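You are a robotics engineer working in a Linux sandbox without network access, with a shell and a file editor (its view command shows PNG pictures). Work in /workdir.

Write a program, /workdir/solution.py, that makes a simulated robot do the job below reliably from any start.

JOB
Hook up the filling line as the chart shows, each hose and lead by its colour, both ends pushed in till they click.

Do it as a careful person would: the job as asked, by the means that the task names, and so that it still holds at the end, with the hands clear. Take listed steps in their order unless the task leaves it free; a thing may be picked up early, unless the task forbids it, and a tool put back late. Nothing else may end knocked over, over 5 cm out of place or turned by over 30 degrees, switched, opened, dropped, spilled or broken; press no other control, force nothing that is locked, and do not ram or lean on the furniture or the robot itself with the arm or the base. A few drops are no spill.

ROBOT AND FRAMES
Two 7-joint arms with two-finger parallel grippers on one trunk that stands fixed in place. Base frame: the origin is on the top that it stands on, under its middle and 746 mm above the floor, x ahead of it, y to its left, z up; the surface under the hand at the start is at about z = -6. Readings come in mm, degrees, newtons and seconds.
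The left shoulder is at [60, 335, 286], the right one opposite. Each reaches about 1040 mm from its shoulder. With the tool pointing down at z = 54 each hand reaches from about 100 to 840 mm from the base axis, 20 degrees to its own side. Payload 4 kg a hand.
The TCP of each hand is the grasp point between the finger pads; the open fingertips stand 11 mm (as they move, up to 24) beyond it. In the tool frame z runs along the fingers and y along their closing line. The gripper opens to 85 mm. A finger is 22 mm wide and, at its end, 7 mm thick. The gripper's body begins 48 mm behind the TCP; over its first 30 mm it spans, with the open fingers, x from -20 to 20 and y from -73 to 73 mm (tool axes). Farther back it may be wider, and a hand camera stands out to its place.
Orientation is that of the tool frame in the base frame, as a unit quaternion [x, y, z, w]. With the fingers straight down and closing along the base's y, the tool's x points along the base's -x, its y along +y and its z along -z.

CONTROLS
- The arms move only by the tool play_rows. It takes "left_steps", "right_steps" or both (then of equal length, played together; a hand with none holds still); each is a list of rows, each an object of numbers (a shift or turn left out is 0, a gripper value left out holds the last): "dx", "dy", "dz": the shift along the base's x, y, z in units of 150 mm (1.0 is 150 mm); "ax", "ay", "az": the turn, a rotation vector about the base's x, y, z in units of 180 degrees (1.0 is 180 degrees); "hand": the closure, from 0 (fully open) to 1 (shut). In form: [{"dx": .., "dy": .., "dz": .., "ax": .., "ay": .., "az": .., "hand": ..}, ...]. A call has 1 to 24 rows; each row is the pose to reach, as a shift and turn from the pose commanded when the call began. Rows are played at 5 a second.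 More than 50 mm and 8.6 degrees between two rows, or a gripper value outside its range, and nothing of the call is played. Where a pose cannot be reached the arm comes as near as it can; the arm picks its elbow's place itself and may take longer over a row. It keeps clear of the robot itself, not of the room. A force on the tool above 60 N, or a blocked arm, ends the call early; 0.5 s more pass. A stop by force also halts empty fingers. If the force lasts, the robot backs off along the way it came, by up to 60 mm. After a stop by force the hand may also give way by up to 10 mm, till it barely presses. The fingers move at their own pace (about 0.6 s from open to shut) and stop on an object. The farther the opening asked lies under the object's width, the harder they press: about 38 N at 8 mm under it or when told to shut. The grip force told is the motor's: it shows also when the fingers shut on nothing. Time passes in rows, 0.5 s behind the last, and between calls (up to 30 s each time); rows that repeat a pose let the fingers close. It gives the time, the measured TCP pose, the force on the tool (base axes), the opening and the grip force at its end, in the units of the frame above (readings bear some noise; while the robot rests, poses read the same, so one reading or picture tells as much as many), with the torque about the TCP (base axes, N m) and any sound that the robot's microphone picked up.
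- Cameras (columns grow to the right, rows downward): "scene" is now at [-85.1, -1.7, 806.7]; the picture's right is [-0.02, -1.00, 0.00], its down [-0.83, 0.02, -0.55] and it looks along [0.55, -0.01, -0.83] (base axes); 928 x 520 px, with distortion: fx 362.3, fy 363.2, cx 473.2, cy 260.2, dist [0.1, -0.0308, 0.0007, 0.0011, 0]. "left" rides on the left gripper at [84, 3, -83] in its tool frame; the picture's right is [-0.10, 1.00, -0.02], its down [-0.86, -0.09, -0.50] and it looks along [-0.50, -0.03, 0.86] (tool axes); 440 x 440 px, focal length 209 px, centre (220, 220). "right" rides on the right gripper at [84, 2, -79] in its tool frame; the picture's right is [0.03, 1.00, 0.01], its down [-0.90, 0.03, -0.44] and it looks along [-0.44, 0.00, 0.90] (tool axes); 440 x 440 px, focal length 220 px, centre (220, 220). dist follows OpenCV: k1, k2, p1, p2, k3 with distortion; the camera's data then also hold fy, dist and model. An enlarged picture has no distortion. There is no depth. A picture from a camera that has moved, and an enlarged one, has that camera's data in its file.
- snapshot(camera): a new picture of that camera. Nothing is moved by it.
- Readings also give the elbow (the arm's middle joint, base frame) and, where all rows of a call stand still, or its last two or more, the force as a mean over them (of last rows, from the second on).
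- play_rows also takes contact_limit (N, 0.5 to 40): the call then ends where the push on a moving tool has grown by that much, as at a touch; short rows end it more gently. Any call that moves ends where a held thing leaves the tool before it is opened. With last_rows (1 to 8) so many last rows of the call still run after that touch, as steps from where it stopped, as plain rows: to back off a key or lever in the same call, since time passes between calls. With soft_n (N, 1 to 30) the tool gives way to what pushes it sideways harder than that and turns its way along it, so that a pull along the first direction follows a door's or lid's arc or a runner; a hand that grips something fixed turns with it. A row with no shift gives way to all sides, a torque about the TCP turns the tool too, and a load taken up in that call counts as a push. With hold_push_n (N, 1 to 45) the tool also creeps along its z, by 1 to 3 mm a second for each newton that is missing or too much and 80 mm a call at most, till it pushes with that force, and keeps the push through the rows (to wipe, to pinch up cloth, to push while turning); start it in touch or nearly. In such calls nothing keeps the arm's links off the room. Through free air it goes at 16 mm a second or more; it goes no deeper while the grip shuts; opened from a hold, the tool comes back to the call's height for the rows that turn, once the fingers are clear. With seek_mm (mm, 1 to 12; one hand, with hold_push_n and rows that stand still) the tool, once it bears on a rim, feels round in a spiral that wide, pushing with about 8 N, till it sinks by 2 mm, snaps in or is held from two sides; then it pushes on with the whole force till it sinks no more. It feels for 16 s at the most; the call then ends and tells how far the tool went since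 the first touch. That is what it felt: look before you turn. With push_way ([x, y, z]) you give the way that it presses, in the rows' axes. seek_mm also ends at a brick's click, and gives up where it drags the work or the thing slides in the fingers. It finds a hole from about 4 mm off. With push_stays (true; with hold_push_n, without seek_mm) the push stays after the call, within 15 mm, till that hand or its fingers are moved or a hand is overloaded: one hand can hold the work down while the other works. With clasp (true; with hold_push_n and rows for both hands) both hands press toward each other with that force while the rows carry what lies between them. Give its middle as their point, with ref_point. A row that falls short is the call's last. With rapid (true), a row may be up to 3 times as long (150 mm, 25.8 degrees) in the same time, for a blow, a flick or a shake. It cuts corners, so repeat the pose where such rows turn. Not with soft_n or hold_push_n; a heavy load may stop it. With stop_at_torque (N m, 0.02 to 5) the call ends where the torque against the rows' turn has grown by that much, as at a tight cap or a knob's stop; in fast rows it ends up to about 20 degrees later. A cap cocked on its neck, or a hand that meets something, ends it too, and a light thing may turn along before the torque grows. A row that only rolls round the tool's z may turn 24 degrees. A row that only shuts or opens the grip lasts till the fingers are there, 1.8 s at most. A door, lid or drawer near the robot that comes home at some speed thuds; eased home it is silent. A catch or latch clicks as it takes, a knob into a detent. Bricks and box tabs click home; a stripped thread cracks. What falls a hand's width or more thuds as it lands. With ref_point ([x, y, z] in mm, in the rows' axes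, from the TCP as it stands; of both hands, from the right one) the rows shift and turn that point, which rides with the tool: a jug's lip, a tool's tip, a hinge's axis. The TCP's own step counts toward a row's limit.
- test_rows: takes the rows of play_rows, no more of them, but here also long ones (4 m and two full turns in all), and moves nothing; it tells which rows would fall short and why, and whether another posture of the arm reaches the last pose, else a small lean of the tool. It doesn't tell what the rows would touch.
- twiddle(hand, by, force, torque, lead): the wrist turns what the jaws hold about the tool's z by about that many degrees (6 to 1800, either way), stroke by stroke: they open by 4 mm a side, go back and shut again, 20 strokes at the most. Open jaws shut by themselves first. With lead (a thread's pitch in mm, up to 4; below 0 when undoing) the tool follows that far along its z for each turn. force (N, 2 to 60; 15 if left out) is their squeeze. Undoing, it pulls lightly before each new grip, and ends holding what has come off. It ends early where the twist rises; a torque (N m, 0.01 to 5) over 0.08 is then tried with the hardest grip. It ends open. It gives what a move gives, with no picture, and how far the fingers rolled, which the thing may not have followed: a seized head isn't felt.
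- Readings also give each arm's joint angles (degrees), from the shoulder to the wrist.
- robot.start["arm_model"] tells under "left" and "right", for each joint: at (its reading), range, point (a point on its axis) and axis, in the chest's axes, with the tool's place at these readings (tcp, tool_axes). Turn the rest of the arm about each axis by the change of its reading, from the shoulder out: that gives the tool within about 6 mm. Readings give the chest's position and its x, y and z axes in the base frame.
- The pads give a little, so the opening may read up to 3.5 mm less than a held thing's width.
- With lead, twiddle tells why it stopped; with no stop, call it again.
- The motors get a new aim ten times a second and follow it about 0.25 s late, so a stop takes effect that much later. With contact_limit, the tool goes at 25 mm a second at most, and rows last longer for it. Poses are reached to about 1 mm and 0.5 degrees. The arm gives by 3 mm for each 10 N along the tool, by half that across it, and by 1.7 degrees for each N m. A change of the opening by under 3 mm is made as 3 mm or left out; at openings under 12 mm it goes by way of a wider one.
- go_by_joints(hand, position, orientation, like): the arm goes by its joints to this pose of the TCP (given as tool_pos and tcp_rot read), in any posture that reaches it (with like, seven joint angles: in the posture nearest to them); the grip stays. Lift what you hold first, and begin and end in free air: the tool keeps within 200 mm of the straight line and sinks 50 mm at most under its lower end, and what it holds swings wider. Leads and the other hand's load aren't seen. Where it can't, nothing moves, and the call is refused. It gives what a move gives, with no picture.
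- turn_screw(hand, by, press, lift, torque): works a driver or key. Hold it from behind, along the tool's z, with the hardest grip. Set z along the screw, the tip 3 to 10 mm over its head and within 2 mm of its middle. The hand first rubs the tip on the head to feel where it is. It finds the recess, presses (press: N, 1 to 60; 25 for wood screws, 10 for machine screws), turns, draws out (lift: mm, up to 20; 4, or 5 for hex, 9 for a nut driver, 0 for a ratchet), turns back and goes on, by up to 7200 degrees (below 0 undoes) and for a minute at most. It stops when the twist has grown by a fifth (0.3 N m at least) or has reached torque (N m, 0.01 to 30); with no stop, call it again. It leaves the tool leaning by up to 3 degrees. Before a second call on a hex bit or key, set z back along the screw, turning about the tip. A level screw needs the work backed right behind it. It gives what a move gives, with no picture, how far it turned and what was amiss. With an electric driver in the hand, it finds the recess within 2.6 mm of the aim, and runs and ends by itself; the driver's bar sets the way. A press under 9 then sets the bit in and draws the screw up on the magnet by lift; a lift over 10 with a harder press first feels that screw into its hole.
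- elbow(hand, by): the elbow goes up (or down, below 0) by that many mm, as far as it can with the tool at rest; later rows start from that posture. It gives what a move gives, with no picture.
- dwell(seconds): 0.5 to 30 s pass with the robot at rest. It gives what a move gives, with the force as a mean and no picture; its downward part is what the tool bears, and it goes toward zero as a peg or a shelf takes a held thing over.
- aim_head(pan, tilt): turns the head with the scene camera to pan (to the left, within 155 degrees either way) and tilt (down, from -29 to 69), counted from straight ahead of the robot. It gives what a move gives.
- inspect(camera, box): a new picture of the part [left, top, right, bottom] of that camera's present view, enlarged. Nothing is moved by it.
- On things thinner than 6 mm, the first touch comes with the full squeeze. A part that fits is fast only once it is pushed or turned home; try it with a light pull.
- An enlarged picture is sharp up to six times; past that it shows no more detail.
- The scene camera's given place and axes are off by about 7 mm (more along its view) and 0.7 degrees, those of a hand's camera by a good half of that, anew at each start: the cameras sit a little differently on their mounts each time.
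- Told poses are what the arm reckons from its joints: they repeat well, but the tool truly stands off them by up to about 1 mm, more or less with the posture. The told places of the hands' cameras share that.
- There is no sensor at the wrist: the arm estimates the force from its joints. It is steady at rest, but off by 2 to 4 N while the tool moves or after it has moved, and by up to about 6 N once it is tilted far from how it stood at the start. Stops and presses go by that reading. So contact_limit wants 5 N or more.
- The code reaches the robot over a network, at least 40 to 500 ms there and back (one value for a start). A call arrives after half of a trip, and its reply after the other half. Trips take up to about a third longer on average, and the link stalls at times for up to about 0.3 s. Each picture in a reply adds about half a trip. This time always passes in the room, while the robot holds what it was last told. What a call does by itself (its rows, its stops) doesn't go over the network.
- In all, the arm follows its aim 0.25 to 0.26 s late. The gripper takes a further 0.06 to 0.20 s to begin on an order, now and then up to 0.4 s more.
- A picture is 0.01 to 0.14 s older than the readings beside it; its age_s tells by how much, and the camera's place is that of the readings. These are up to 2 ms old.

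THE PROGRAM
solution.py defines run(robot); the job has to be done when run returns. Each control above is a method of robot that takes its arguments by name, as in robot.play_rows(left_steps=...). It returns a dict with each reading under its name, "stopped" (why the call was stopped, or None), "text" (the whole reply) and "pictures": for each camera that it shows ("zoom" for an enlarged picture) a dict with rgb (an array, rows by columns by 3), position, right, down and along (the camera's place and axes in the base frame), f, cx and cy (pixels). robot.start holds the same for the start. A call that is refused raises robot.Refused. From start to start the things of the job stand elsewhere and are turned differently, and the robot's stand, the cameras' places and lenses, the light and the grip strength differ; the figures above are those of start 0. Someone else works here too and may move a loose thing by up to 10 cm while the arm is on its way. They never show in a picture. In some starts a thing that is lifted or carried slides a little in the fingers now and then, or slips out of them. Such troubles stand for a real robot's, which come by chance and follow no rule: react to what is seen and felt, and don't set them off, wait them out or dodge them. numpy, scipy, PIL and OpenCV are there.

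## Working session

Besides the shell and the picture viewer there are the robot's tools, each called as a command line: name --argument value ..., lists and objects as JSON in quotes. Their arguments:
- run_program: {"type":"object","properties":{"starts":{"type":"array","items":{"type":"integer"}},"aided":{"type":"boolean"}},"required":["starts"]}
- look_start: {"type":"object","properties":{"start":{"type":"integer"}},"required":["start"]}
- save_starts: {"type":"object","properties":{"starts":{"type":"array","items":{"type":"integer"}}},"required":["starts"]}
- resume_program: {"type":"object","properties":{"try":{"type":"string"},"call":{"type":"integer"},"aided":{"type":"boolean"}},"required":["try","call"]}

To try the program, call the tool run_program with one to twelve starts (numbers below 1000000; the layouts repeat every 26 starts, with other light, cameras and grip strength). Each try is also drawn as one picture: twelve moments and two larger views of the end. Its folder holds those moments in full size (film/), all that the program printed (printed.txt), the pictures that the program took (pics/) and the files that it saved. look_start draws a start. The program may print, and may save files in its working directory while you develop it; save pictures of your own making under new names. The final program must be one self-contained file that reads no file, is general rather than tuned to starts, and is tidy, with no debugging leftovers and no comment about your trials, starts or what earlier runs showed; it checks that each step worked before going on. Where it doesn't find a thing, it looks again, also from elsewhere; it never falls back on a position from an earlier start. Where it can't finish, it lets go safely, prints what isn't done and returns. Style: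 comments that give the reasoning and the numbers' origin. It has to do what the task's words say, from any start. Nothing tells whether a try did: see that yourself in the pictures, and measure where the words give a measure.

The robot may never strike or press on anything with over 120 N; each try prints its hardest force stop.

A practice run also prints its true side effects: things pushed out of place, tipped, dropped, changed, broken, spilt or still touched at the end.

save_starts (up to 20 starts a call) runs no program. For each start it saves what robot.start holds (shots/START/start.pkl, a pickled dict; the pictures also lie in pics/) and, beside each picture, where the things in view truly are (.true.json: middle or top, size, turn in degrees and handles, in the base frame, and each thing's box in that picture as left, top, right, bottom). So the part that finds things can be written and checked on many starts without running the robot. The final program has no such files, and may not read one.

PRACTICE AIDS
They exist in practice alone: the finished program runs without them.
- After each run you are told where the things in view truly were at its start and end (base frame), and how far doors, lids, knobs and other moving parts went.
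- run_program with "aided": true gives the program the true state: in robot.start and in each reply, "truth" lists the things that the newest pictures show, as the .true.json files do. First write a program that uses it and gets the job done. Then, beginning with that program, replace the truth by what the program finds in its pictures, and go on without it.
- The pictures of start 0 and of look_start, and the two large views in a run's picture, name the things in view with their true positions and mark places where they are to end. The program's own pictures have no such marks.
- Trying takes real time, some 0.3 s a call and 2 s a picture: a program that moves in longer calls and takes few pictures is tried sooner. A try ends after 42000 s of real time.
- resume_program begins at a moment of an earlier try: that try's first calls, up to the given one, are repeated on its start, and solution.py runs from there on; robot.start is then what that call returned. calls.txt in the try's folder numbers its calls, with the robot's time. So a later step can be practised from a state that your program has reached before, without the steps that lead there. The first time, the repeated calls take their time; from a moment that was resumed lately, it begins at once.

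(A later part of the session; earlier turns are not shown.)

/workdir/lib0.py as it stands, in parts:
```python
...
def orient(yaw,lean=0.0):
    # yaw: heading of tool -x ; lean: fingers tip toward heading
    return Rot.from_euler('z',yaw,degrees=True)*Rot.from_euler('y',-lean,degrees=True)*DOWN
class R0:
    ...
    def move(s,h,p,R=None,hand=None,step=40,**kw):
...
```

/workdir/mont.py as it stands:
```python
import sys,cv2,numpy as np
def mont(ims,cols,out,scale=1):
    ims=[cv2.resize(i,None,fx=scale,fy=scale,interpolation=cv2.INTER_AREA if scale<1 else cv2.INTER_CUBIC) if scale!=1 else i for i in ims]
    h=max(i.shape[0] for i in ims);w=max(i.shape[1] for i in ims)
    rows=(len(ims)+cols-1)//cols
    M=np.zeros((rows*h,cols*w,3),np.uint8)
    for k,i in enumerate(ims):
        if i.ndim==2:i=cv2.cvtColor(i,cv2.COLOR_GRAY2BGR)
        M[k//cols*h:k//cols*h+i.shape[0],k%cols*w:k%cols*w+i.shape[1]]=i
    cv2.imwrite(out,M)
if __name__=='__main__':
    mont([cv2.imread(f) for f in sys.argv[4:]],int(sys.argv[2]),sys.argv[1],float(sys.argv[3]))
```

View /workdir/v/a.jpg

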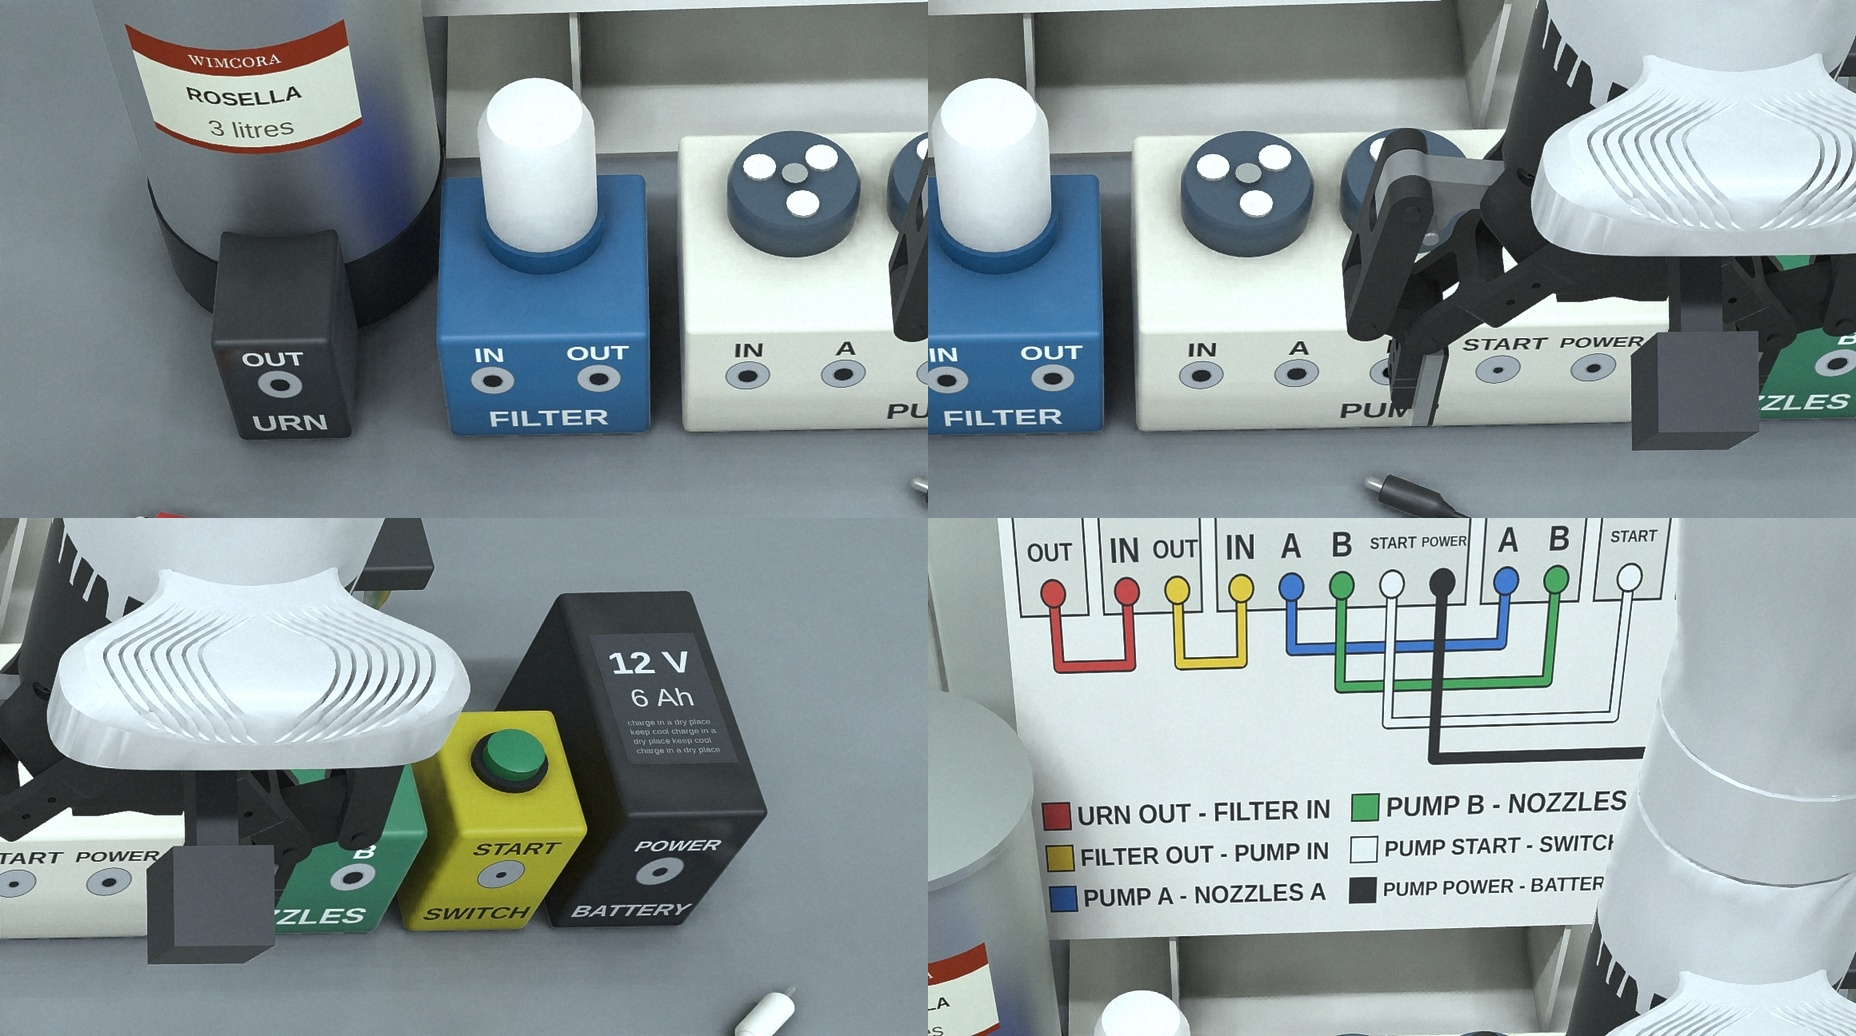

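View /workdir/v/b.jpg

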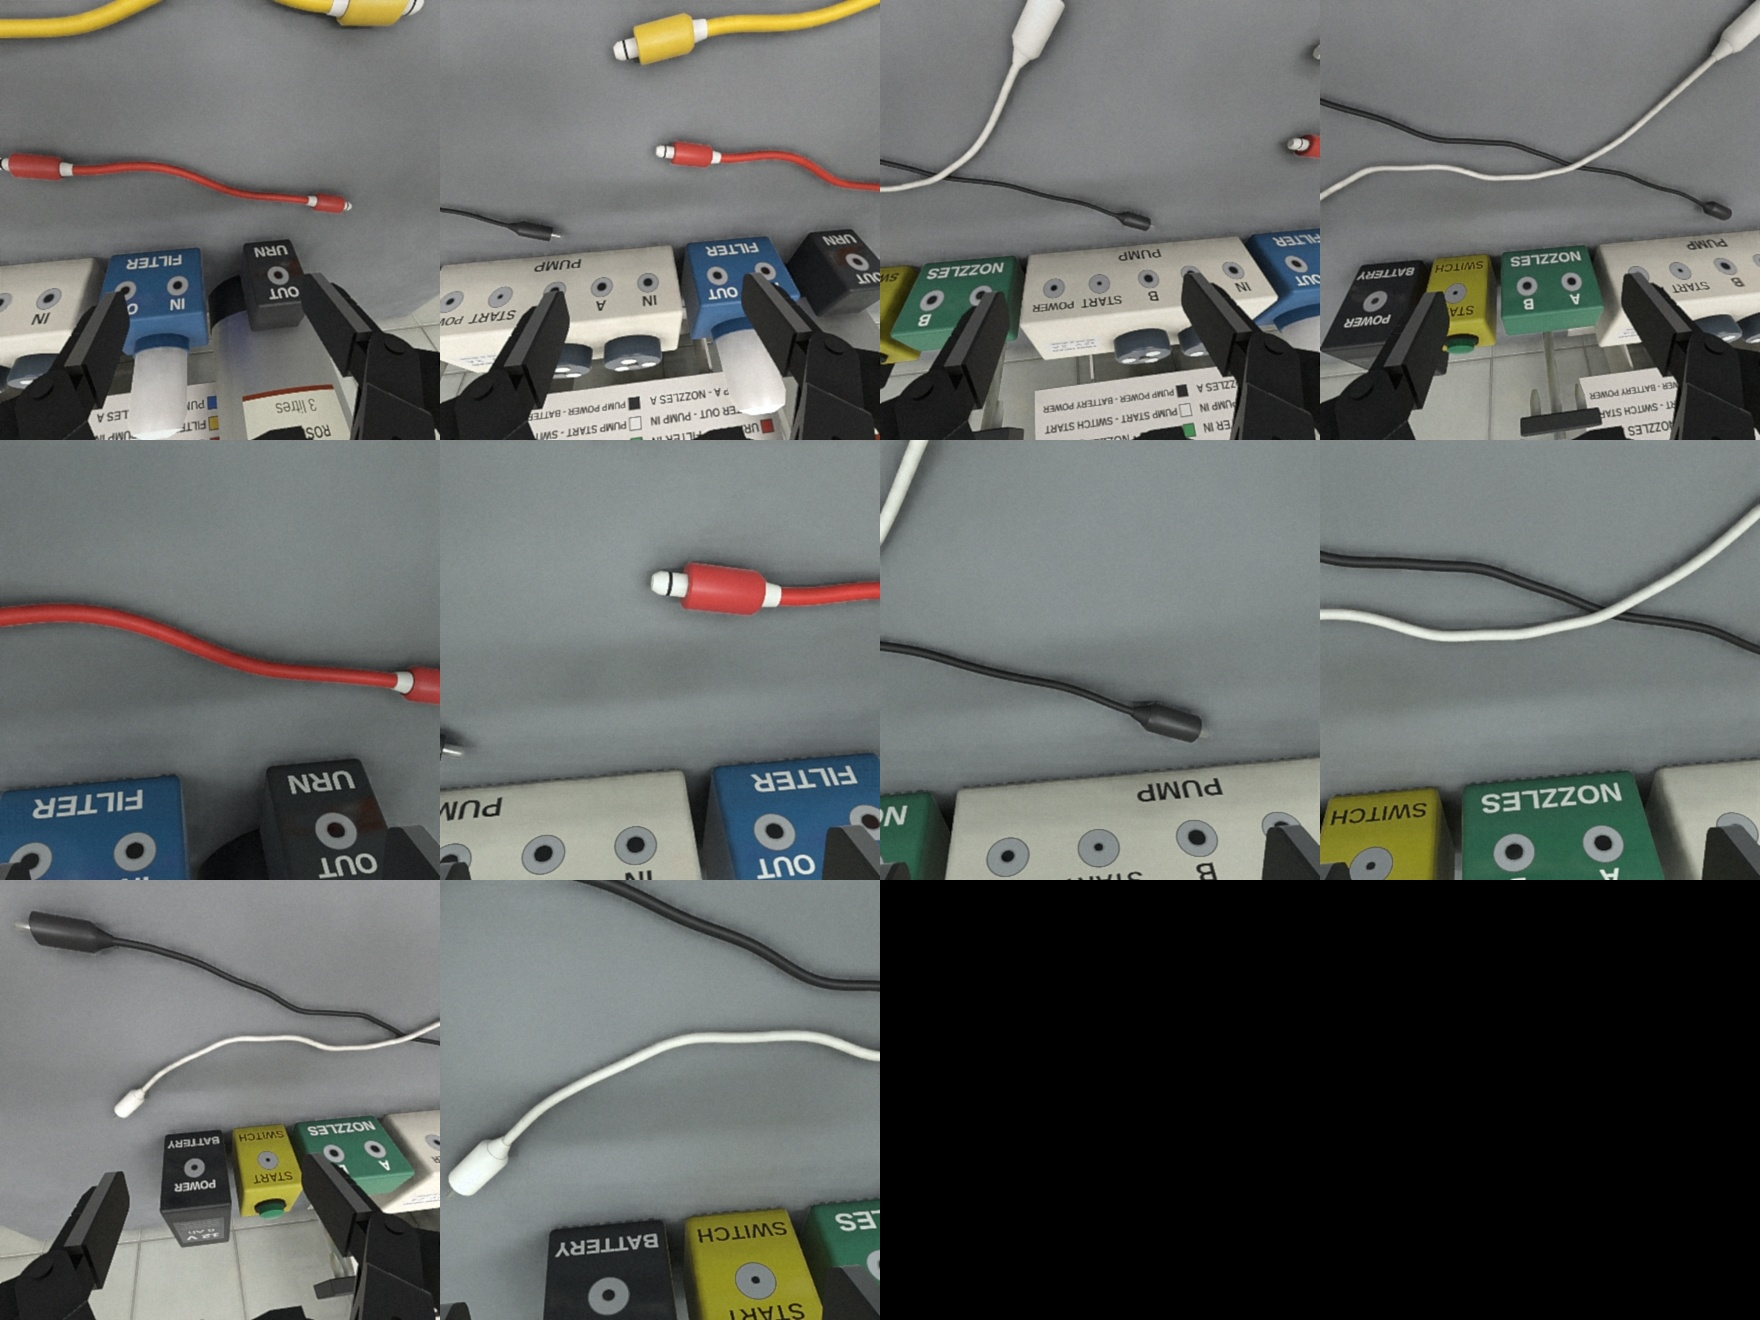

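View /workdir/runs/004_start24/film.png

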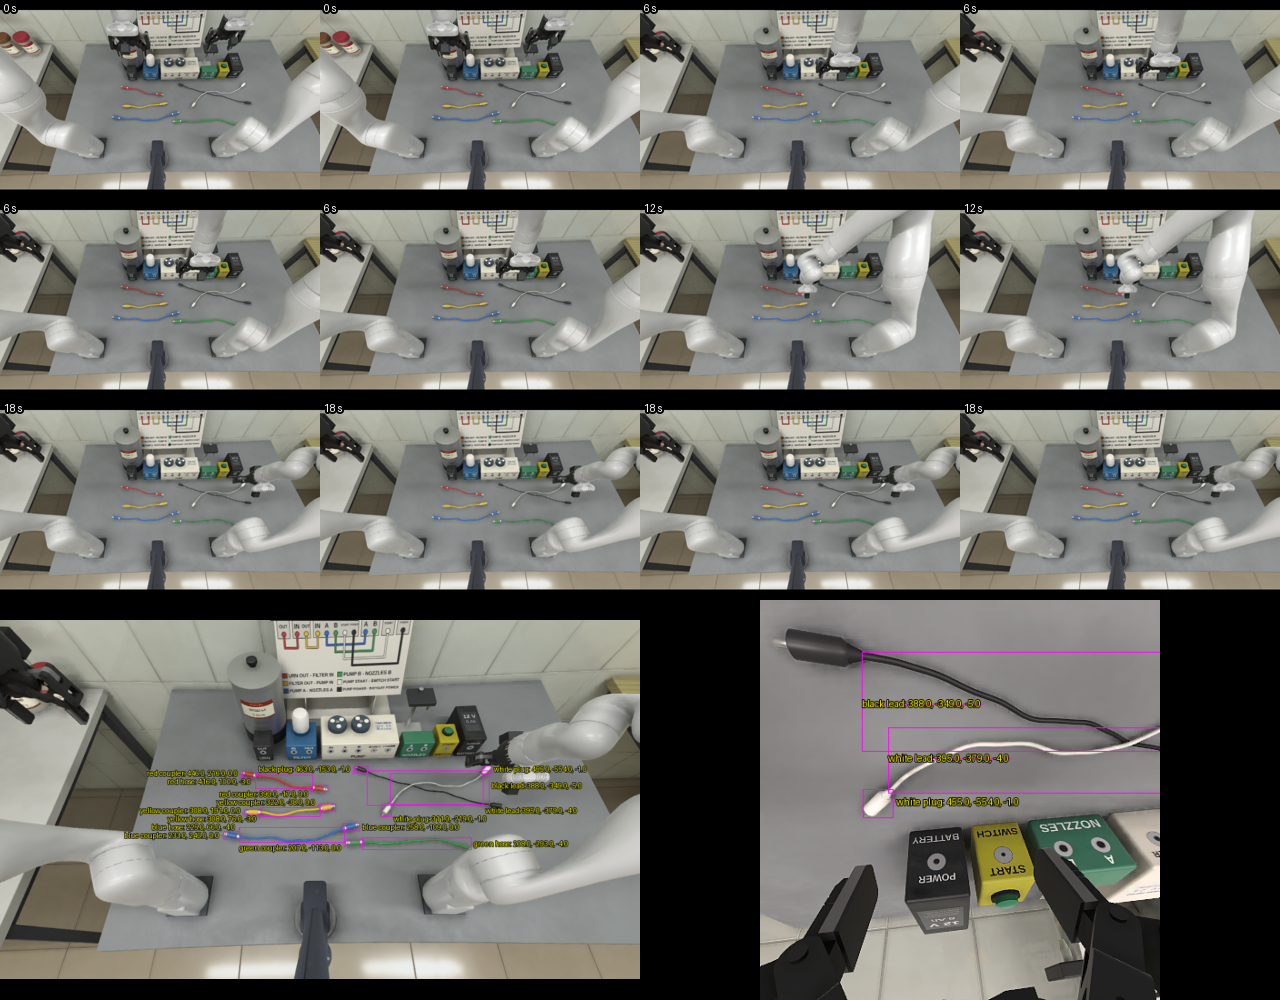

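```bash
cd /workdir; cat > geo.py <<'E'
import numpy as np, cv2, pickle
class View:
    def __init__(s,p):
        s.rgb=p['rgb']; s.pos=np.array(p['position'],float)
        R=np.array([p['right'],p['down'],p['along']],float).T
        u,_,vt=np.linalg.svd(R); s.R=u@vt
        s.fx=p['f'];s.fy=p.get('fy',p['f']);s.cx=p['cx'];s.cy=p['cy'];s.dist=np.array(p.get('dist',np.zeros(5)),float)
    def project(s,P):
        c=(np.asarray(P,float)-s.pos)@s.R
        z=np.maximum(c[...,2],1e-3);x=c[...,0]/z;y=c[...,1]/z
        k1,k2,p1,p2,k3=s.dist[:5]; r2=np.minimum(x*x+y*y,3);k=1+k1*r2+k2*r2*r2+k3*r2**3
        xd=x*k+2*p1*x*y+p2*(r2+2*x*x);yd=y*k+p1*(r2+2*y*y)+2*p2*x*y
        return np.stack([s.fx*xd+s.cx,s.fy*yd+s.cy],-1)
    def ray(s,uv):
        uv=np.asarray(uv,float)
        K=np.array([[s.fx,0,s.cx],[0,s.fy,s.cy],[0,0,1]])
        n=cv2.undistortPoints(uv.reshape(-1,1,2),K,s.dist).reshape(uv.shape)
        d=np.concatenate([n,np.ones(n.shape[:-1]+(1,))],-1)@s.R.T
        return d/np.linalg.norm(d,axis=-1,keepdims=True)
    def onz(s,uv,z):
        d=s.ray(uv); return s.pos+d*((z-s.pos[2])/d[...,2:3])
    def top(s,x0,x1,y0,y1,z,res):
        X,Y=np.meshgrid(np.arange(x1,x0,-res),np.arange(y1,y0,-res),indexing='ij')
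        uv=s.project(np.stack([X,Y,np.full_like(X,z)],-1)).astype(np.float32)
        return cv2.remap(s.rgb,uv[...,0],uv[...,1],cv2.INTER_LINEAR)
def tri(obs):
    A=np.zeros((3,3));b=np.zeros(3)
    for v,uv in obs:
        d=v.ray(uv);M=np.eye(3)-np.outer(d,d);A+=M;b+=M@v.pos
    return np.linalg.solve(A,b)
def start(s): return pickle.load(open(f'/workdir/shots/{s}/start.pkl','rb'))
E
python3 -c "
from geo import *;from mont import *
ims=[]
for s in [0,4,10,14,11,3]:
    v=View(start(s)['pictures']['scene'])
    t=v.top(-200,1200,-800,500,0,2.)[...,::-1].copy()
    for x in range(0,1200,200):
        cv2.line(t,(0,(1200-x)//2),(650,(1200-x)//2),(0,255,255),1);cv2.putText(t,str(x),(0,(1200-x)//2),0,.5,(0,255,255))
    for y in range(-600,500,200):
        cv2.line(t,((500-y)//2,0),((500-y)//2,700),(0,255,255),1);cv2.putText(t,str(y),((500-y)//2,690),0,.5,(0,255,255))
    ims.append(t)
mont(ims,3,'v/a.jpg')
for s in range(26):
    d=start(s);p=d['pictures']
    print(s,d['left_tool_pos'],np.round(d['left_joint angles']).astype(int),d['right_tool_pos'],np.round(d['right_joint angles']).astype(int),p['scene']['f'],p['scene'].get('model'),p['left']['f'],p['right']['f'],p['left'].get('model'))
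"
```

```text
0 [439.7, 134.4, 350.6] [  5  19 -32  79  10  85 144] [408.3, -211.2, 340.0] [-29  16 -62  90  14  82 146] 362.3 radial 209.0 219.5 None
1 [367.5, 81.6, 340.9] [ 26  12 -16  87   4  81 138] [375.3, -265.4, 381.8] [120 -29  72  93  28  96 132] 320.4 radial 210.3 211.0 None
2 [378.3, 261.2, 375.3] [117 -24  77  94  23  92 139] [436.2, -144.8, 319.1] [ -1  19 -38  85  12  80 142] 394.6 radial 249.1 244.5 None
3 [451.3, 86.8, 321.4] [ 18  22 -21  77   8  82 141] [452.0, -303.3, 372.2] [-46  35 -91  81  35  98 140] 325.9 radial 233.3 233.4 None
4 [500.3, 211.9, 276.4] [-14  28 -46  84  20  76 147] [436.0, -148.2, 281.7] [ -3  21 -41  91  14  73 140] 366.2 radial 218.6 229.5 None
5 [435.7, 146.4, 352.2] [  3  17 -32  80   9  85 145] [466.1, -279.2, 350.6] [-39  32 -80  82  31  92 142] 348.0 radial 206.2 224.5 None
6 [452.4, 82.1, 353.2] [ 21  22 -17  72   6  87 143] [452.2, -301.7, 297.2] [-46  38 -88  92  38  87 136] 369.6 radial 214.0 238.8 None
7 [402.6, 221.9, 311.0] [-39  35 -92  96  35  87 124] [356.7, -119.0, 385.6] [ 14   8 -25  84   4  89 141] 305.5 radial 205.7 224.6 None
8 [366.2, 85.4, 347.7] [ 26  12 -15  86   3  82 138] [413.4, -200.8, 331.0] [-24  17 -58  90  15  81 145] 418.1 radial 205.9 207.8 None
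9 [427.4, 170.3, 278.0] [ -4  18 -37  94  11  71 145] [532.6, -314.6, 274.1] [-32  35 -59  81  30  80 152] 317.2 radial 249.8 213.3 None
10 [429.8, 163.0, 355.3] [ -4  17 -39  82  10  85 146] [474.4, -265.6, 305.4] [-35  31 -71  87  30  83 143] 421.3 radial 239.3 213.8 None
11 [454.1, 76.0, 358.5] [ 24  22 -13  70   5  88 143] [465.5, -362.7, 280.0] [  47   30   80   96  -30   80 -142] 375.8 radial 212.3 215.0 None
12 [541.0, 46.6, 308.6] [ 22  37 -19  56  11  89 142] [510.5, -360.0, 278.5] [  37   31   66   87  -28   80 -149] 327.2 radial 230.2 247.8 None
13 [450.4, 91.9, 292.6] [ 13  24 -27  82  11  77 139] [487.2, -240.8, 277.0] [-28  33 -66  88  31  79 140] 432.1 radial 249.2 204.7 None
14 [479.2, 256.5, 338.1] [-32  29 -69  81  27  88 145] [500.8, -211.3, 294.5] [-17  29 -52  81  23  80 144] 310.6 radial 206.9 230.8 None
15 [386.0, 251.0, 370.5] [ -46   35 -104   90   34   98  125] [436.1, -146.9, 338.2] [ -2  19 -39  83  12  83 143] 310.3 radial 231.5 203.3 None
16 [481.7, 253.2, 316.4] [-33  34 -74  84  32  87 139] [437.8, -142.3, 286.4] [ -2  21 -40  89  14  74 140] 367.8 radial 209.6 234.2 None
17 [418.8, 190.6, 304.8] [-22  20 -60  93  18  77 140] [495.5, -222.6, 282.7] [-18  28 -50  85  22  77 147] 394.2 radial 217.9 244.5 None
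18 [459.8, 20.2, 378.0] [ 33  28  -9  58   4  95 139] [407.4, -360.3, 323.8] [110 -34  80  99  33  88 146] 326.0 radial 221.5 231.6 None
19 [447.2, 106.6, 310.2] [  8  23 -33  81  12  80 139] [365.9, -279.0, 336.8] [116 -31  71 102  29  89 132] 308.3 radial 224.0 247.3 None
20 [422.2, 180.4, 325.4] [ -7  15 -38  89   9  79 148] [484.7, -247.6, 310.1] [-29  31 -66  84  28  84 143] 426.2 radial 224.8 206.7 None
21 [424.8, 175.8, 364.2] [  0  14 -30  82   7  86 150] [353.6, -128.6, 373.5] [ 14   7 -23  88   3  86 143] 375.2 radial 250.9 249.4 None
22 [468.1, 276.5, 349.6] [-39  34 -83  81  34  93 140] [433.5, -153.4, 360.1] [  0  17 -35  80  10  86 146] 366.3 radial 234.3 207.8 None
23 [428.9, 166.5, 334.9] [-19  23 -63  85  21  84 136] [364.9, -92.2, 341.7] [ 22  12 -20  88   4  81 138] 418.1 radial 202.0 209.4 None
24 [363.5, 96.8, 358.8] [ 13  12 -31  86   6  84 136] [460.0, -288.8, 297.4] [-42  33 -78  91  32  83 142] 415.6 radial 246.5 230.7 None
25 [366.3, 88.2, 371.7] [ 24  11 -18  82   4  87 138] [414.1, -199.6, 341.9] [-13  13 -42  89   9  82 151] 312.9 radial 226.5 233.9 None
```

View /workdir/v/a.jpg

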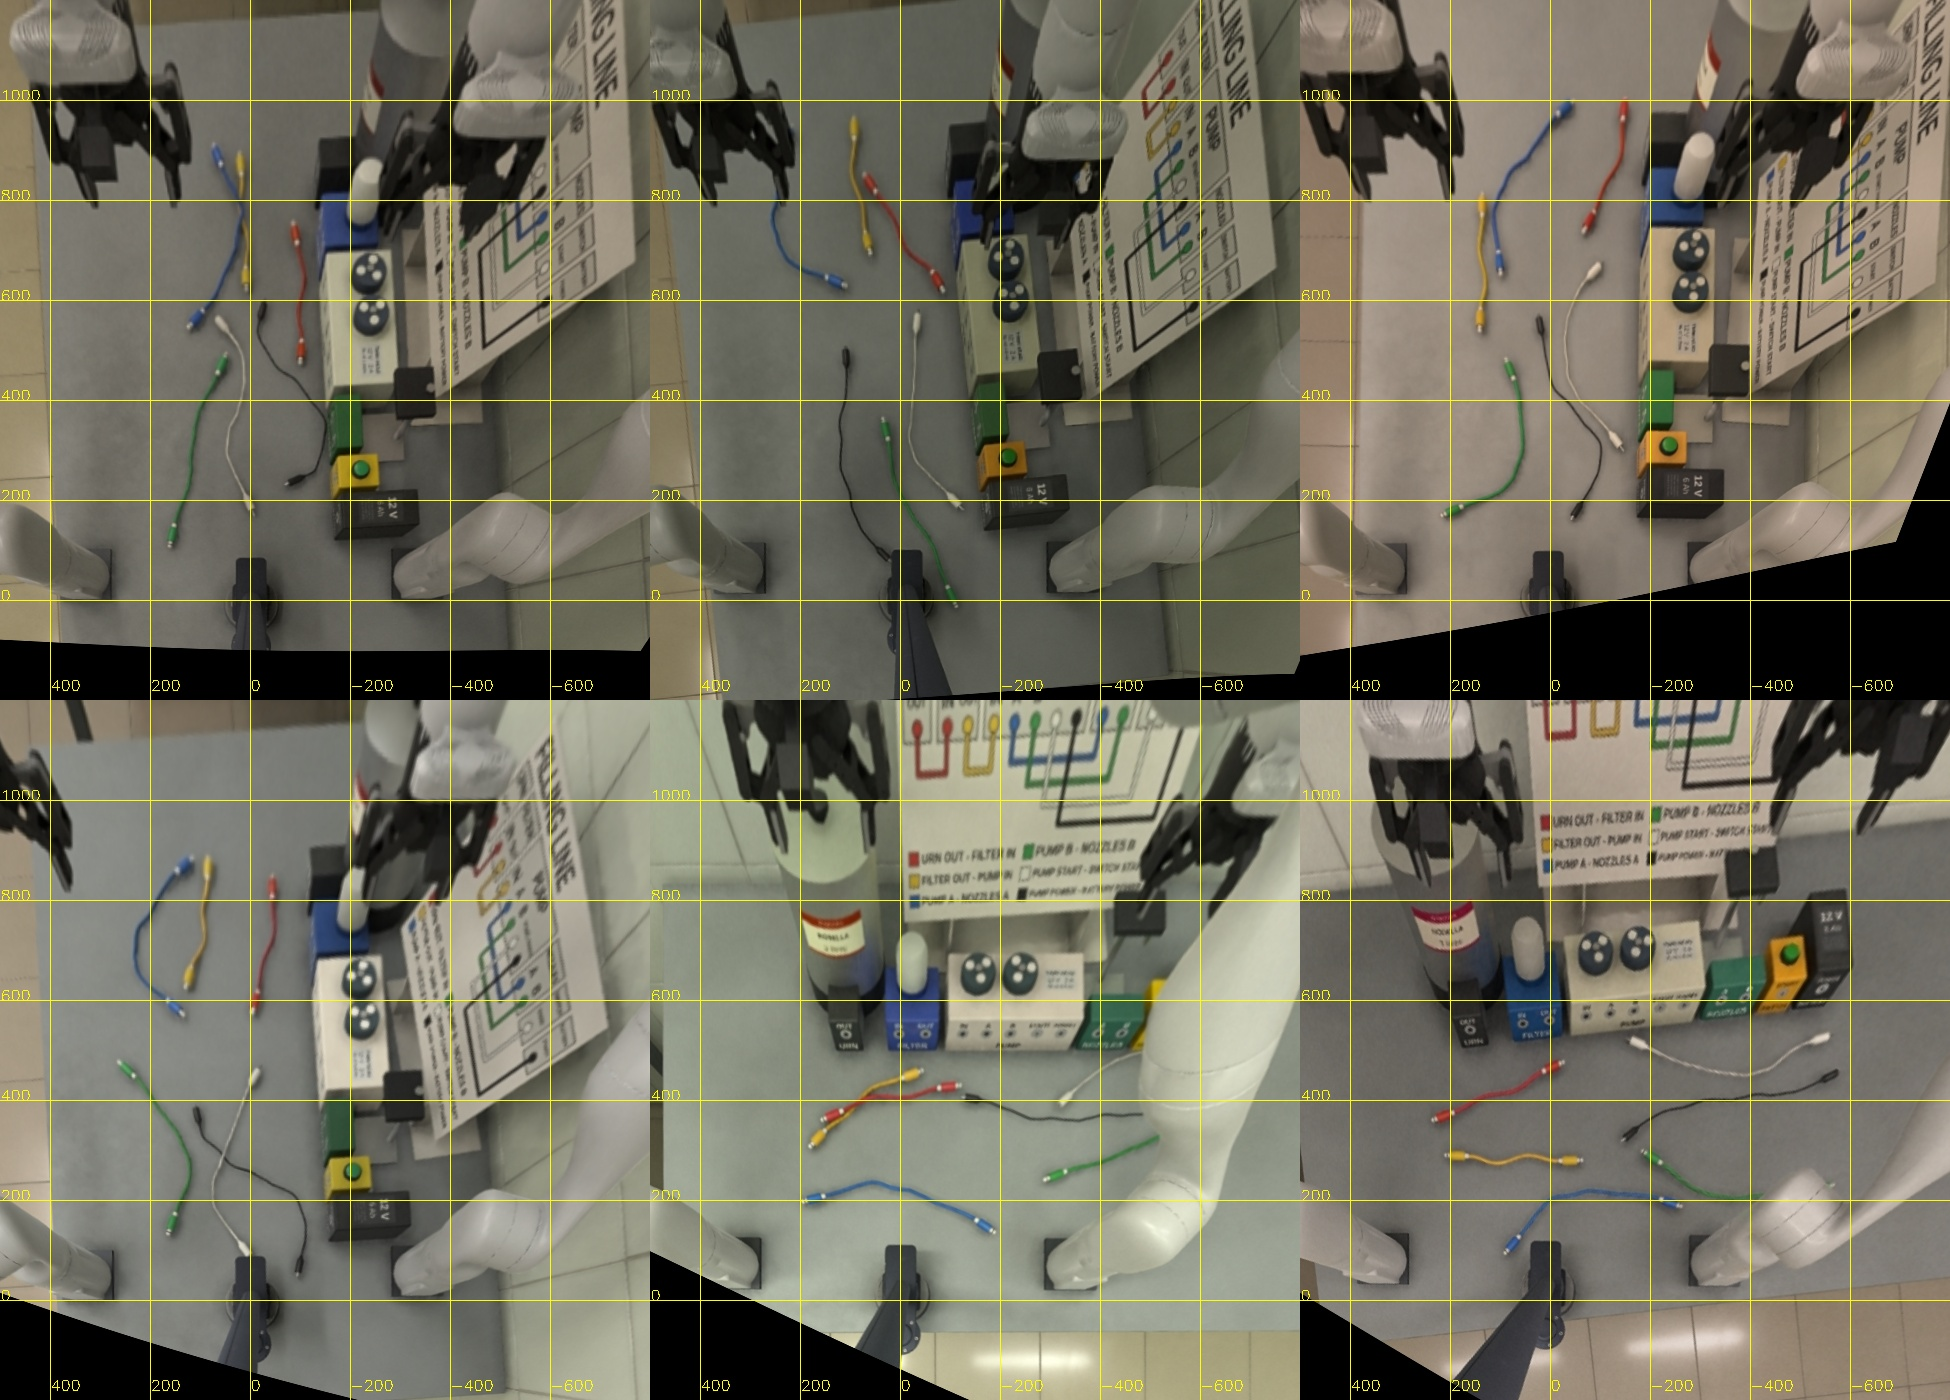

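```bash
cd /workdir; python3 -c "
from geo import *
from scipy.spatial.transform import Rotation as Rot
np.set_printoptions(precision=3,suppress=True,linewidth=150)
for s in (0,11):
  d=start(s)
  for h in('left','right'):
    m=d['arm_model'][h]
    P=np.array(m['point']+[m['tcp']]);A=np.array(m['axis']);T=np.array(m['tool_axes'])
    for i in range(7):
        R=Rot.from_rotvec(A[i]*-m['at'][i],degrees=True)
        P[i+1:]=R.apply(P[i+1:]-P[i])+P[i];A[i+1:]=R.apply(A[i+1:]) if i<6 else A[i+1:];T=R.apply(T)
    print(h);print(np.c_[P[:7]+d['chest position'],A]);print(P[7]+d['chest position'],T.ravel())
"
```

```text
left
[[  60.2    329.9    157.4      0.       0.      -1.   ]
 [  60.238  335.323  285.7     -0.       1.       0.   ]
 [  60.176  341.655  496.057   -0.      -0.       1.   ]
 [  60.154  335.315  706.463   -0.       1.      -0.   ]
 [  60.149  328.868  914.914   -0.       0.       1.   ]
 [  60.111  328.733 1020.802   -0.       1.       0.   ]
 [  60.028  328.596 1188.302   -0.      -0.       1.   ]]
[  59.973  328.631 1330.302] [-1. -0. -0.  0. -1. -0. -0. -0.  1.]
right
[[  60.2   -330.1    157.4      0.       0.       1.   ]
 [  60.179 -335.471  285.7      0.       1.       0.   ]
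 [  60.173 -341.861  496.121    0.       0.      -1.   ]
 [  60.219 -335.46   706.485   -0.       1.       0.   ]
 [  60.214 -329.098  914.897   -0.       0.      -1.   ]
 [  60.194 -328.981 1020.845   -0.       1.       0.   ]
 [  60.179 -328.803 1188.346    0.       0.      -1.   ]]
[  60.118 -328.804 1330.346] [-1. -0. -0.  0. -1. -0. -0. -0.  1.]
left
[[  59.9    330.1    157.5      0.       0.      -1.   ]
 [  59.876  335.471  285.8      0.       1.       0.   ]
 [  59.876  341.853  496.222   -0.      -0.       1.   ]
 [  59.857  335.445  706.572    0.       1.      -0.   ]
 [  59.89   329.088  915.055   -0.      -0.       1.   ]
 [  59.837  328.943 1020.91     0.       1.       0.   ]
 [  59.769  328.74  1188.41     0.       0.       1.   ]]
[  59.775  328.713 1330.41 ] [-1.  0.  0. -0. -1.  0.  0.  0.  1.]
right
[[  59.9   -329.9    157.5      0.       0.       1.   ]
 [  59.881 -335.276  285.8      0.       1.       0.   ]
 [  59.859 -341.636  496.198    0.       0.      -1.   ]
 [  59.817 -335.237  706.596    0.       1.       0.   ]
 [  59.768 -328.844  915.067    0.      -0.      -1.   ]
 [  59.795 -328.723 1021.04     0.       1.      -0.   ]
 [  59.824 -328.553 1188.44     0.      -0.      -1.   ]]
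[  59.847 -328.593 1330.54 ] [-1.  0. -0. -0. -1.  0. -0.  0.  1.]
```

```bash
cd /workdir; cat > kin.py <<'E'
import numpy as np
from scipy.spatial.transform import Rotation as Rot

def _spin(axis, deg):
    """Stacked rotation matrices about the base's 'y' or 'z'."""
    c, s = np.cos(np.radians(deg)), np.sin(np.radians(deg))
    m = np.zeros(np.shape(deg) + (3, 3))
    i, j, k = (0, 1, 2) if axis == "z" else (2, 0, 1)
    m[..., i, i] = m[..., j, j] = c
    m[..., j, i], m[..., i, j], m[..., k, k] = s, -s, 1.0
    return m


def wrap(deg):
    return (np.asarray(deg) + 180.0) % 360.0 - 180.0


def unit(v):
    v = np.asarray(v, float)
    return v / np.maximum(np.linalg.norm(v, axis=-1, keepdims=True), 1e-9)


class Kinematics:
    """One arm. With all joints at zero it points straight up and its axes are z, y, z, y, z, y, z."""

    def __init__(self, model, chest):
        points = np.array(model["point"] + [model["tcp"]], float) + chest
        axes = np.array(model["axis"], float)
        tool = np.array(model["tool_axes"], float).T
        for i in range(7):
            back = Rot.from_rotvec(-model["at"][i] * unit(axes[i]), degrees=True).as_matrix()
            points[i + 1:] = (points[i + 1:] - points[i]) @ back.T + points[i]
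            axes[i + 1:] = axes[i + 1:] @ back.T
            tool = back @ tool
        self.sign = np.sign(axes[np.arange(7), [2, 1, 2, 1, 2, 1, 2]])
        self.root, self.links, self.tool = points[0], np.diff(points, axis=0), np.round(tool)
        self.low, self.high = np.array(model["range"], float).T
        self.shoulder = np.array([points[0, 0], points[0, 1], points[1, 2]])
        self.upper, self.fore, self.hand = np.diff(points[1::2, 2])

    def forward(self, q):
        """The seven joints' points and the TCP (..., 8, 3), and the tool's axes."""
        q = np.asarray(q, float) * self.sign
        rot = np.eye(3)
        points = [np.broadcast_to(self.root, q.shape[:-1] + (3,))]
        for i, axis in enumerate("zyzyzyz"):
            rot = rot @ _spin(axis, q[..., i])
            points.append(points[-1] + rot @ self.links[i])
        return np.stack(points, -2), rot @ self.tool

    def margin(self, q):
        return np.minimum(q - self.low, self.high - q).min(-1)

    @staticmethod
    def _zyz(m, flip):
        first = np.arctan2(flip * m[:, 1, 2], flip * m[:, 0, 2])
        middle = flip * np.arccos(np.clip(m[:, 2, 2], -1, 1))
        last = np.arctan2(flip * m[:, 2, 1], -flip * m[:, 2, 0])
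        return np.degrees(np.stack([first, middle, last], -1))

    def postures(self, pos, rot):
        """All postures that put the TCP there: the elbow swung round the line from the shoulder
        to the wrist, with the shoulder and the wrist each folded either way."""
        swing, shoulder_flip, wrist_flip = (g.ravel() for g in np.meshgrid(
            np.radians(np.arange(-80, 81, 8.0)), (1.0, -1.0), (1.0, -1.0)))
        wrist = pos - rot[:, 2] * self.hand
        aim = np.tile(wrist, (len(swing), 1))
        # The closed form leaves out the joints' sideways offsets (13 mm); two more rounds mend that.
        for _ in range(3):
            span = np.linalg.norm(aim - self.shoulder, axis=1)
            way = (aim - self.shoulder) / span[:, None]
            bend = np.arccos(np.clip((span ** 2 - self.upper ** 2 - self.fore ** 2)
                                     / (2 * self.upper * self.fore), -1, 1))
            lift = np.arctan2(self.fore * np.sin(bend), self.upper + self.fore * np.cos(bend))
            side = unit(np.cross([0, 0, 1.0], unit(wrist - self.shoulder)))
            up = unit(np.cross(way, side))
            out = np.cos(swing)[:, None] * up + np.sin(swing)[:, None] * np.cross(up, way)
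            along = np.cos(lift)[:, None] * way + np.sin(lift)[:, None] * out
            hinge = np.cross(out, way)
            upper = np.stack([np.cross(hinge, along), hinge, along], -1)
            rest = (upper @ _spin("y", np.degrees(bend))).transpose(0, 2, 1) @ rot @ self.tool.T
            q = np.c_[self._zyz(upper, shoulder_flip), np.degrees(bend), self._zyz(rest, wrist_flip)] * self.sign
            miss = pos - self.forward(q)[0][:, 7]
            aim += miss
        return q[(np.linalg.norm(miss, axis=1) < 2) & (self.margin(q) > 0)]
E
cat > ex2.py <<'E'
def run(robot):
    b=R0(robot); st=robot.start
    np.set_printoptions(precision=1,suppress=True,linewidth=150)
    K={h:Kinematics(st['arm_model'][h],st['chest position']) for h in('left','right')}
    def gj(h,p,R,q):
        t=b.last['t'];t0=time.time()
        try: b.last=robot.go_by_joints(hand=h,position=[float(x) for x in p],orientation=[float(x) for x in R.as_quat()],like=[float(x) for x in q])
        except robot.Refused as e: print('refused',e);return
        print(h,p,'want',q,'got',np.array(b.last[h+'_joint angles'])-q,b.last[h+'_tool_pos'],'dt',round(b.last['t']-t,1),b.last['stopped'],round(time.time()-t0,1))
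    def near(h,p,R,q0,w=1):
        Q=K[h].postures(np.array(p,float),R.as_matrix());Q=Q[K[h].margin(Q)>3]
        return Q[np.argmin((((Q-q0)*w)**2).sum(1))]
    for h,sg in(('left',1),('right',-1)):
        p=[330,310*sg,460];R=orient(30*sg)
        gj(h,p,R,near(h,p,R,[0,0,0,90,0,90,150]))
    print(b.last['text'])
    robot.snapshot(camera='scene')
    h='right'
    p=[380,-200,200];R=orient(0,10)
    gj(h,p,R,near(h,p,R,[-40,30,-70,90,-150,-80,-40]))
    for p,yaw in(([380,-180,200],0),([380,-100,150],20),([400,-100,60],40),([400,-100,40],80)):
        R=orient(yaw,10);gj(h,p,R,near(h,p,R,b.last[h+'_joint angles']))
    for p,yaw in(([400,-100,100],80),([400,-100,100],80),([400,-100,100],0),([400,-100,100],-90),([400,-300,100],-90),([400,-300,100],0),([400,-500,100],0),([400,100,100],0),([400,100,100],90)):
        t=b.last['t'];b.move(h,p,orient(yaw,10));print('rows',p,yaw,b.last[h+'_joint angles'],b.last[h+'_tool_pos'],b.last[h+'_elbow'],b.last['t']-t,b.last['stopped'])
    r=robot.test_rows(right_steps=[dict(dx=1.0),dict(dx=5.0)]);print(r)
    p=[300,-200,250];R=orient(160,30)
    gj(h,p,R,near(h,p,R,b.last[h+'_joint angles']))
    robot.snapshot(camera='right')
    robot.snapshot(camera='scene')
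E
cat lib0.py kin.py ex2.py > solution.py
```

```text
(no output)
```

run_program --starts '[24]'

```text
start 24: the program ran to its end; ended at 57 s after 21 calls; force stops 0; side effects: none; picture: runs/005_start24/film.png
truly, at the start (base frame, mm): red hose middle [416.0, 100.0, -3.0]; red coupler middle [446.0, 216.0, 0.0], turned 164.0 degrees; red coupler middle [390.0, -17.0, 0.0], turned 166.0 degrees; yellow hose middle [308.0, 76.0, -3.0]; yellow coupler middle [308.0, 191.0, 0.0], turned 179.0 degrees; yellow coupler middle [322.0, -38.0, 0.0], turned -169.0 degrees; blue hose middle [225.0, 66.0, -4.0]; blue coupler middle [233.0, 245.0, 0.0], turned -12.0 degrees; blue coupler middle [258.0, -109.0, 0.0], turned -163.0 degrees; green hose middle [208.0, -293.0, -4.0]; green coupler middle [207.0, -113.0, 0.0], turned -177.0 degrees; white lead middle [395.0, -379.0, -4.0]; white plug middle [311.0, -219.0, -1.0], turned 51.0 degrees; white plug middle [455.0, -554.0, -1.0], turned -137.0 degrees; black lead middle [388.0, -349.0, -5.0]; black plug middle [463.0, -153.0, -1.0], turned -27.0 degrees
truly, at the end (base frame, mm): red hose middle [416.0, 100.0, -3.0]; red coupler middle [446.0, 216.0, 0.0], turned 164.0 degrees; red coupler middle [390.0, -17.0, 0.0], turned 166.0 degrees; yellow hose middle [308.0, 76.0, -3.0]; yellow coupler middle [308.0, 191.0, 0.0], turned 179.0 degrees; yellow coupler middle [322.0, -38.0, 0.0], turned -169.0 degrees; blue hose middle [225.0, 66.0, -4.0]; blue coupler middle [233.0, 245.0, 0.0], turned -12.0 degrees; blue coupler middle [258.0, -109.0, 0.0], turned -163.0 degrees; green hose middle [208.0, -293.0, -4.0]; green coupler middle [207.0, -113.0, 0.0], turned -177.0 degrees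; green coupler middle [179.0, -468.0, 0.0], turned -18.0 degrees; white lead middle [395.0, -379.0, -4.0]; white plug middle [311.0, -219.0, -1.0], turned 51.0 degrees; white plug middle [455.0, -554.0, -1.0], turned -137.0 degrees; black lead middle [388.0, -349.0, -5.0]
4.9  -50.   -60.6] got [ 0.8 -1.1  1.5  0.1 -1.1  0.8  1. ] [379.9, -199.5, 200.2] dt 15.4 None 7.1
right [380, -180, 200] want [ -25.7   21.5  -69.9  119.2 -144.6  -50.8  -63.8] got [ 0.6 -0.7  1.1  0.1 -0.5  0.6  0.6] [380.5, -180.1, 200.2] dt 1.1 None 0.9
right [380, -100, 150] want [  -6.9   32.7  -63.5  118.1 -131.   -47.7  -65. ] got [ 0.8 -0.8  1.6  0.  -1.1  1.1  1.3] [380.0, -99.7, 149.5] dt 1.6 None 0.8
right [400, -100, 60] want [  -1.4   42.7  -50.1  121.4 -115.2  -34.5  -54.1] got [ 0.6 -0.5  1.1 -0.1 -1.3  0.7  1.1] [399.8, -100.5, 59.5] dt 1.6 None 0.8
right [400, -100, 40] want [  -8.3   50.6  -55.5  118.6 -116.8  -36.6   -7.4] got [-0.3  0.1 -0.2 -0.  -0.4 -0.1  0.6] [399.5, -100.3, 40.4] dt 3.1 None 1.4
rows [400, -100, 100] 80 [-13.1, 45.8, -64.5, 115.6, -127.4, -44.9, 0.4] [400.9, -99.4, 100.2] [348.1, -405.9, 583.0] 1.0999999999999979 None
rows [400, -100, 100] 80 [-13.7, 45.7, -64.6, 116.2, -127.2, -44.1, 0.4] [399.4, -100.4, 99.6] [347.0, -409.2, 584.0] 0.8000000000000007 None
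rows [400, -100, 100] 0 [13.4, 31.4, -34.6, 117.8, -136.6, -35.9, -79.0] [400.0, -100.2, 99.9] [272.0, -286.0, 647.1] 2.8000000000000007 None
rows [400, -100, 100] -90 [30.8, 34.5, -13.2, 103.7, -160.7, -51.2, -145.5] [400.3, -99.8, 99.9] [265.9, -213.0, 633.0] 3.0 None
rows [400, -300, 100] -90 [5.8, 25.5, -10.4, 121.5, -156.8, -38.4, -124.0] [399.6, -300.0, 100.2] [240.0, -317.1, 666.0] 1.7999999999999972 None
rows [400, -300, 100] 0 [-22.5, 24.2, -36.3, 131.5, -138.0, -24.1, -48.1] [400.5, -300.1, 100.1] [213.9, -401.0, 671.1] 3.0 None
rows [400, -500, 100] 0 [-64.7, 31.8, -46.0, 123.7, -140.9, -29.2, -9.2] [399.3, -500.3, 99.7] [145.8, -529.9, 645.9] 1.8000000000000043 None
rows [400, 100, 100] 0 [37.6, 45.2, -32.0, 88.0, -140.4, -53.3, -85.3] [401.2, 99.3, 100.8] [299.1, -154.0, 584.0] 4.5 None
rows [400, 100, 100] 90 [16.2, 55.6, -60.0, 89.6, -129.1, -55.8, 2.8] [399.6, 100.4, 99.1] [392.8, -242.0, 528.1] 3.0 None
{'stopped': None, 'text': 'right hand would fall short: row 2 (row 2: joint 4 at its end (1 is at the shoulder); short by 468.0 mm and 0.0 degrees; no clear posture reaches the last pose from here)', 'right hand would fall short': 'row 2 (row 2: joint 4 at its end (1 is at the shoulder); short by 468.0 mm and 0.0 degrees; no clear posture reaches the last pose from here)', 'pictures': {}}
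right [300, -200, 250] want [ -34.9   62.4 -102.8  103.4 -149.8  -92.7   85.1] got [-0.2 -0.3  0.3  0.  -0.3  0.2  0.5] [299.6, -200.0, 250.1] dt 5.8 None 2.5
```

```bash
cd /workdir; head -3 runs/005_start24/printed.txt; python3 mont.py v/a.jpg 2 1 runs/005_start24/pics/0[0-9][1-9]*.png runs/005_start24/pics/0[1-9]0*.png 2>/dev/null || python3 mont.py v/a.jpg 2 1 runs/005_start24/pics/0[0-9][1-9]*.png; ls runs/005_start24/pics
```

```text
left [330, 310, 460] want [  5.6  -5.1   1.4  83.3   0.1 101.8 145.9] got [-0.5 -0.1 -0.3  0.  -0.2 -0.   0. ] [329.2, 309.9, 460.5] dt 2.2 None 1.1
right [330, -310, 460] want [  5.6  -5.1   1.4  83.2   0.1 101.8 145.9] got [-1.1  0.1 -0.8 -0.1 -0.1  0.2  0.2] [330.1, -310.1, 460.2] dt 4.3 None 2.0
t: 6.5
000_left.json
000_left.png
000_right.json
000_right.png
000_scene.json
000_scene.png
004_scene.json
004_scene.png
027_right.json
027_right.png
028_scene.json
028_scene.png
```

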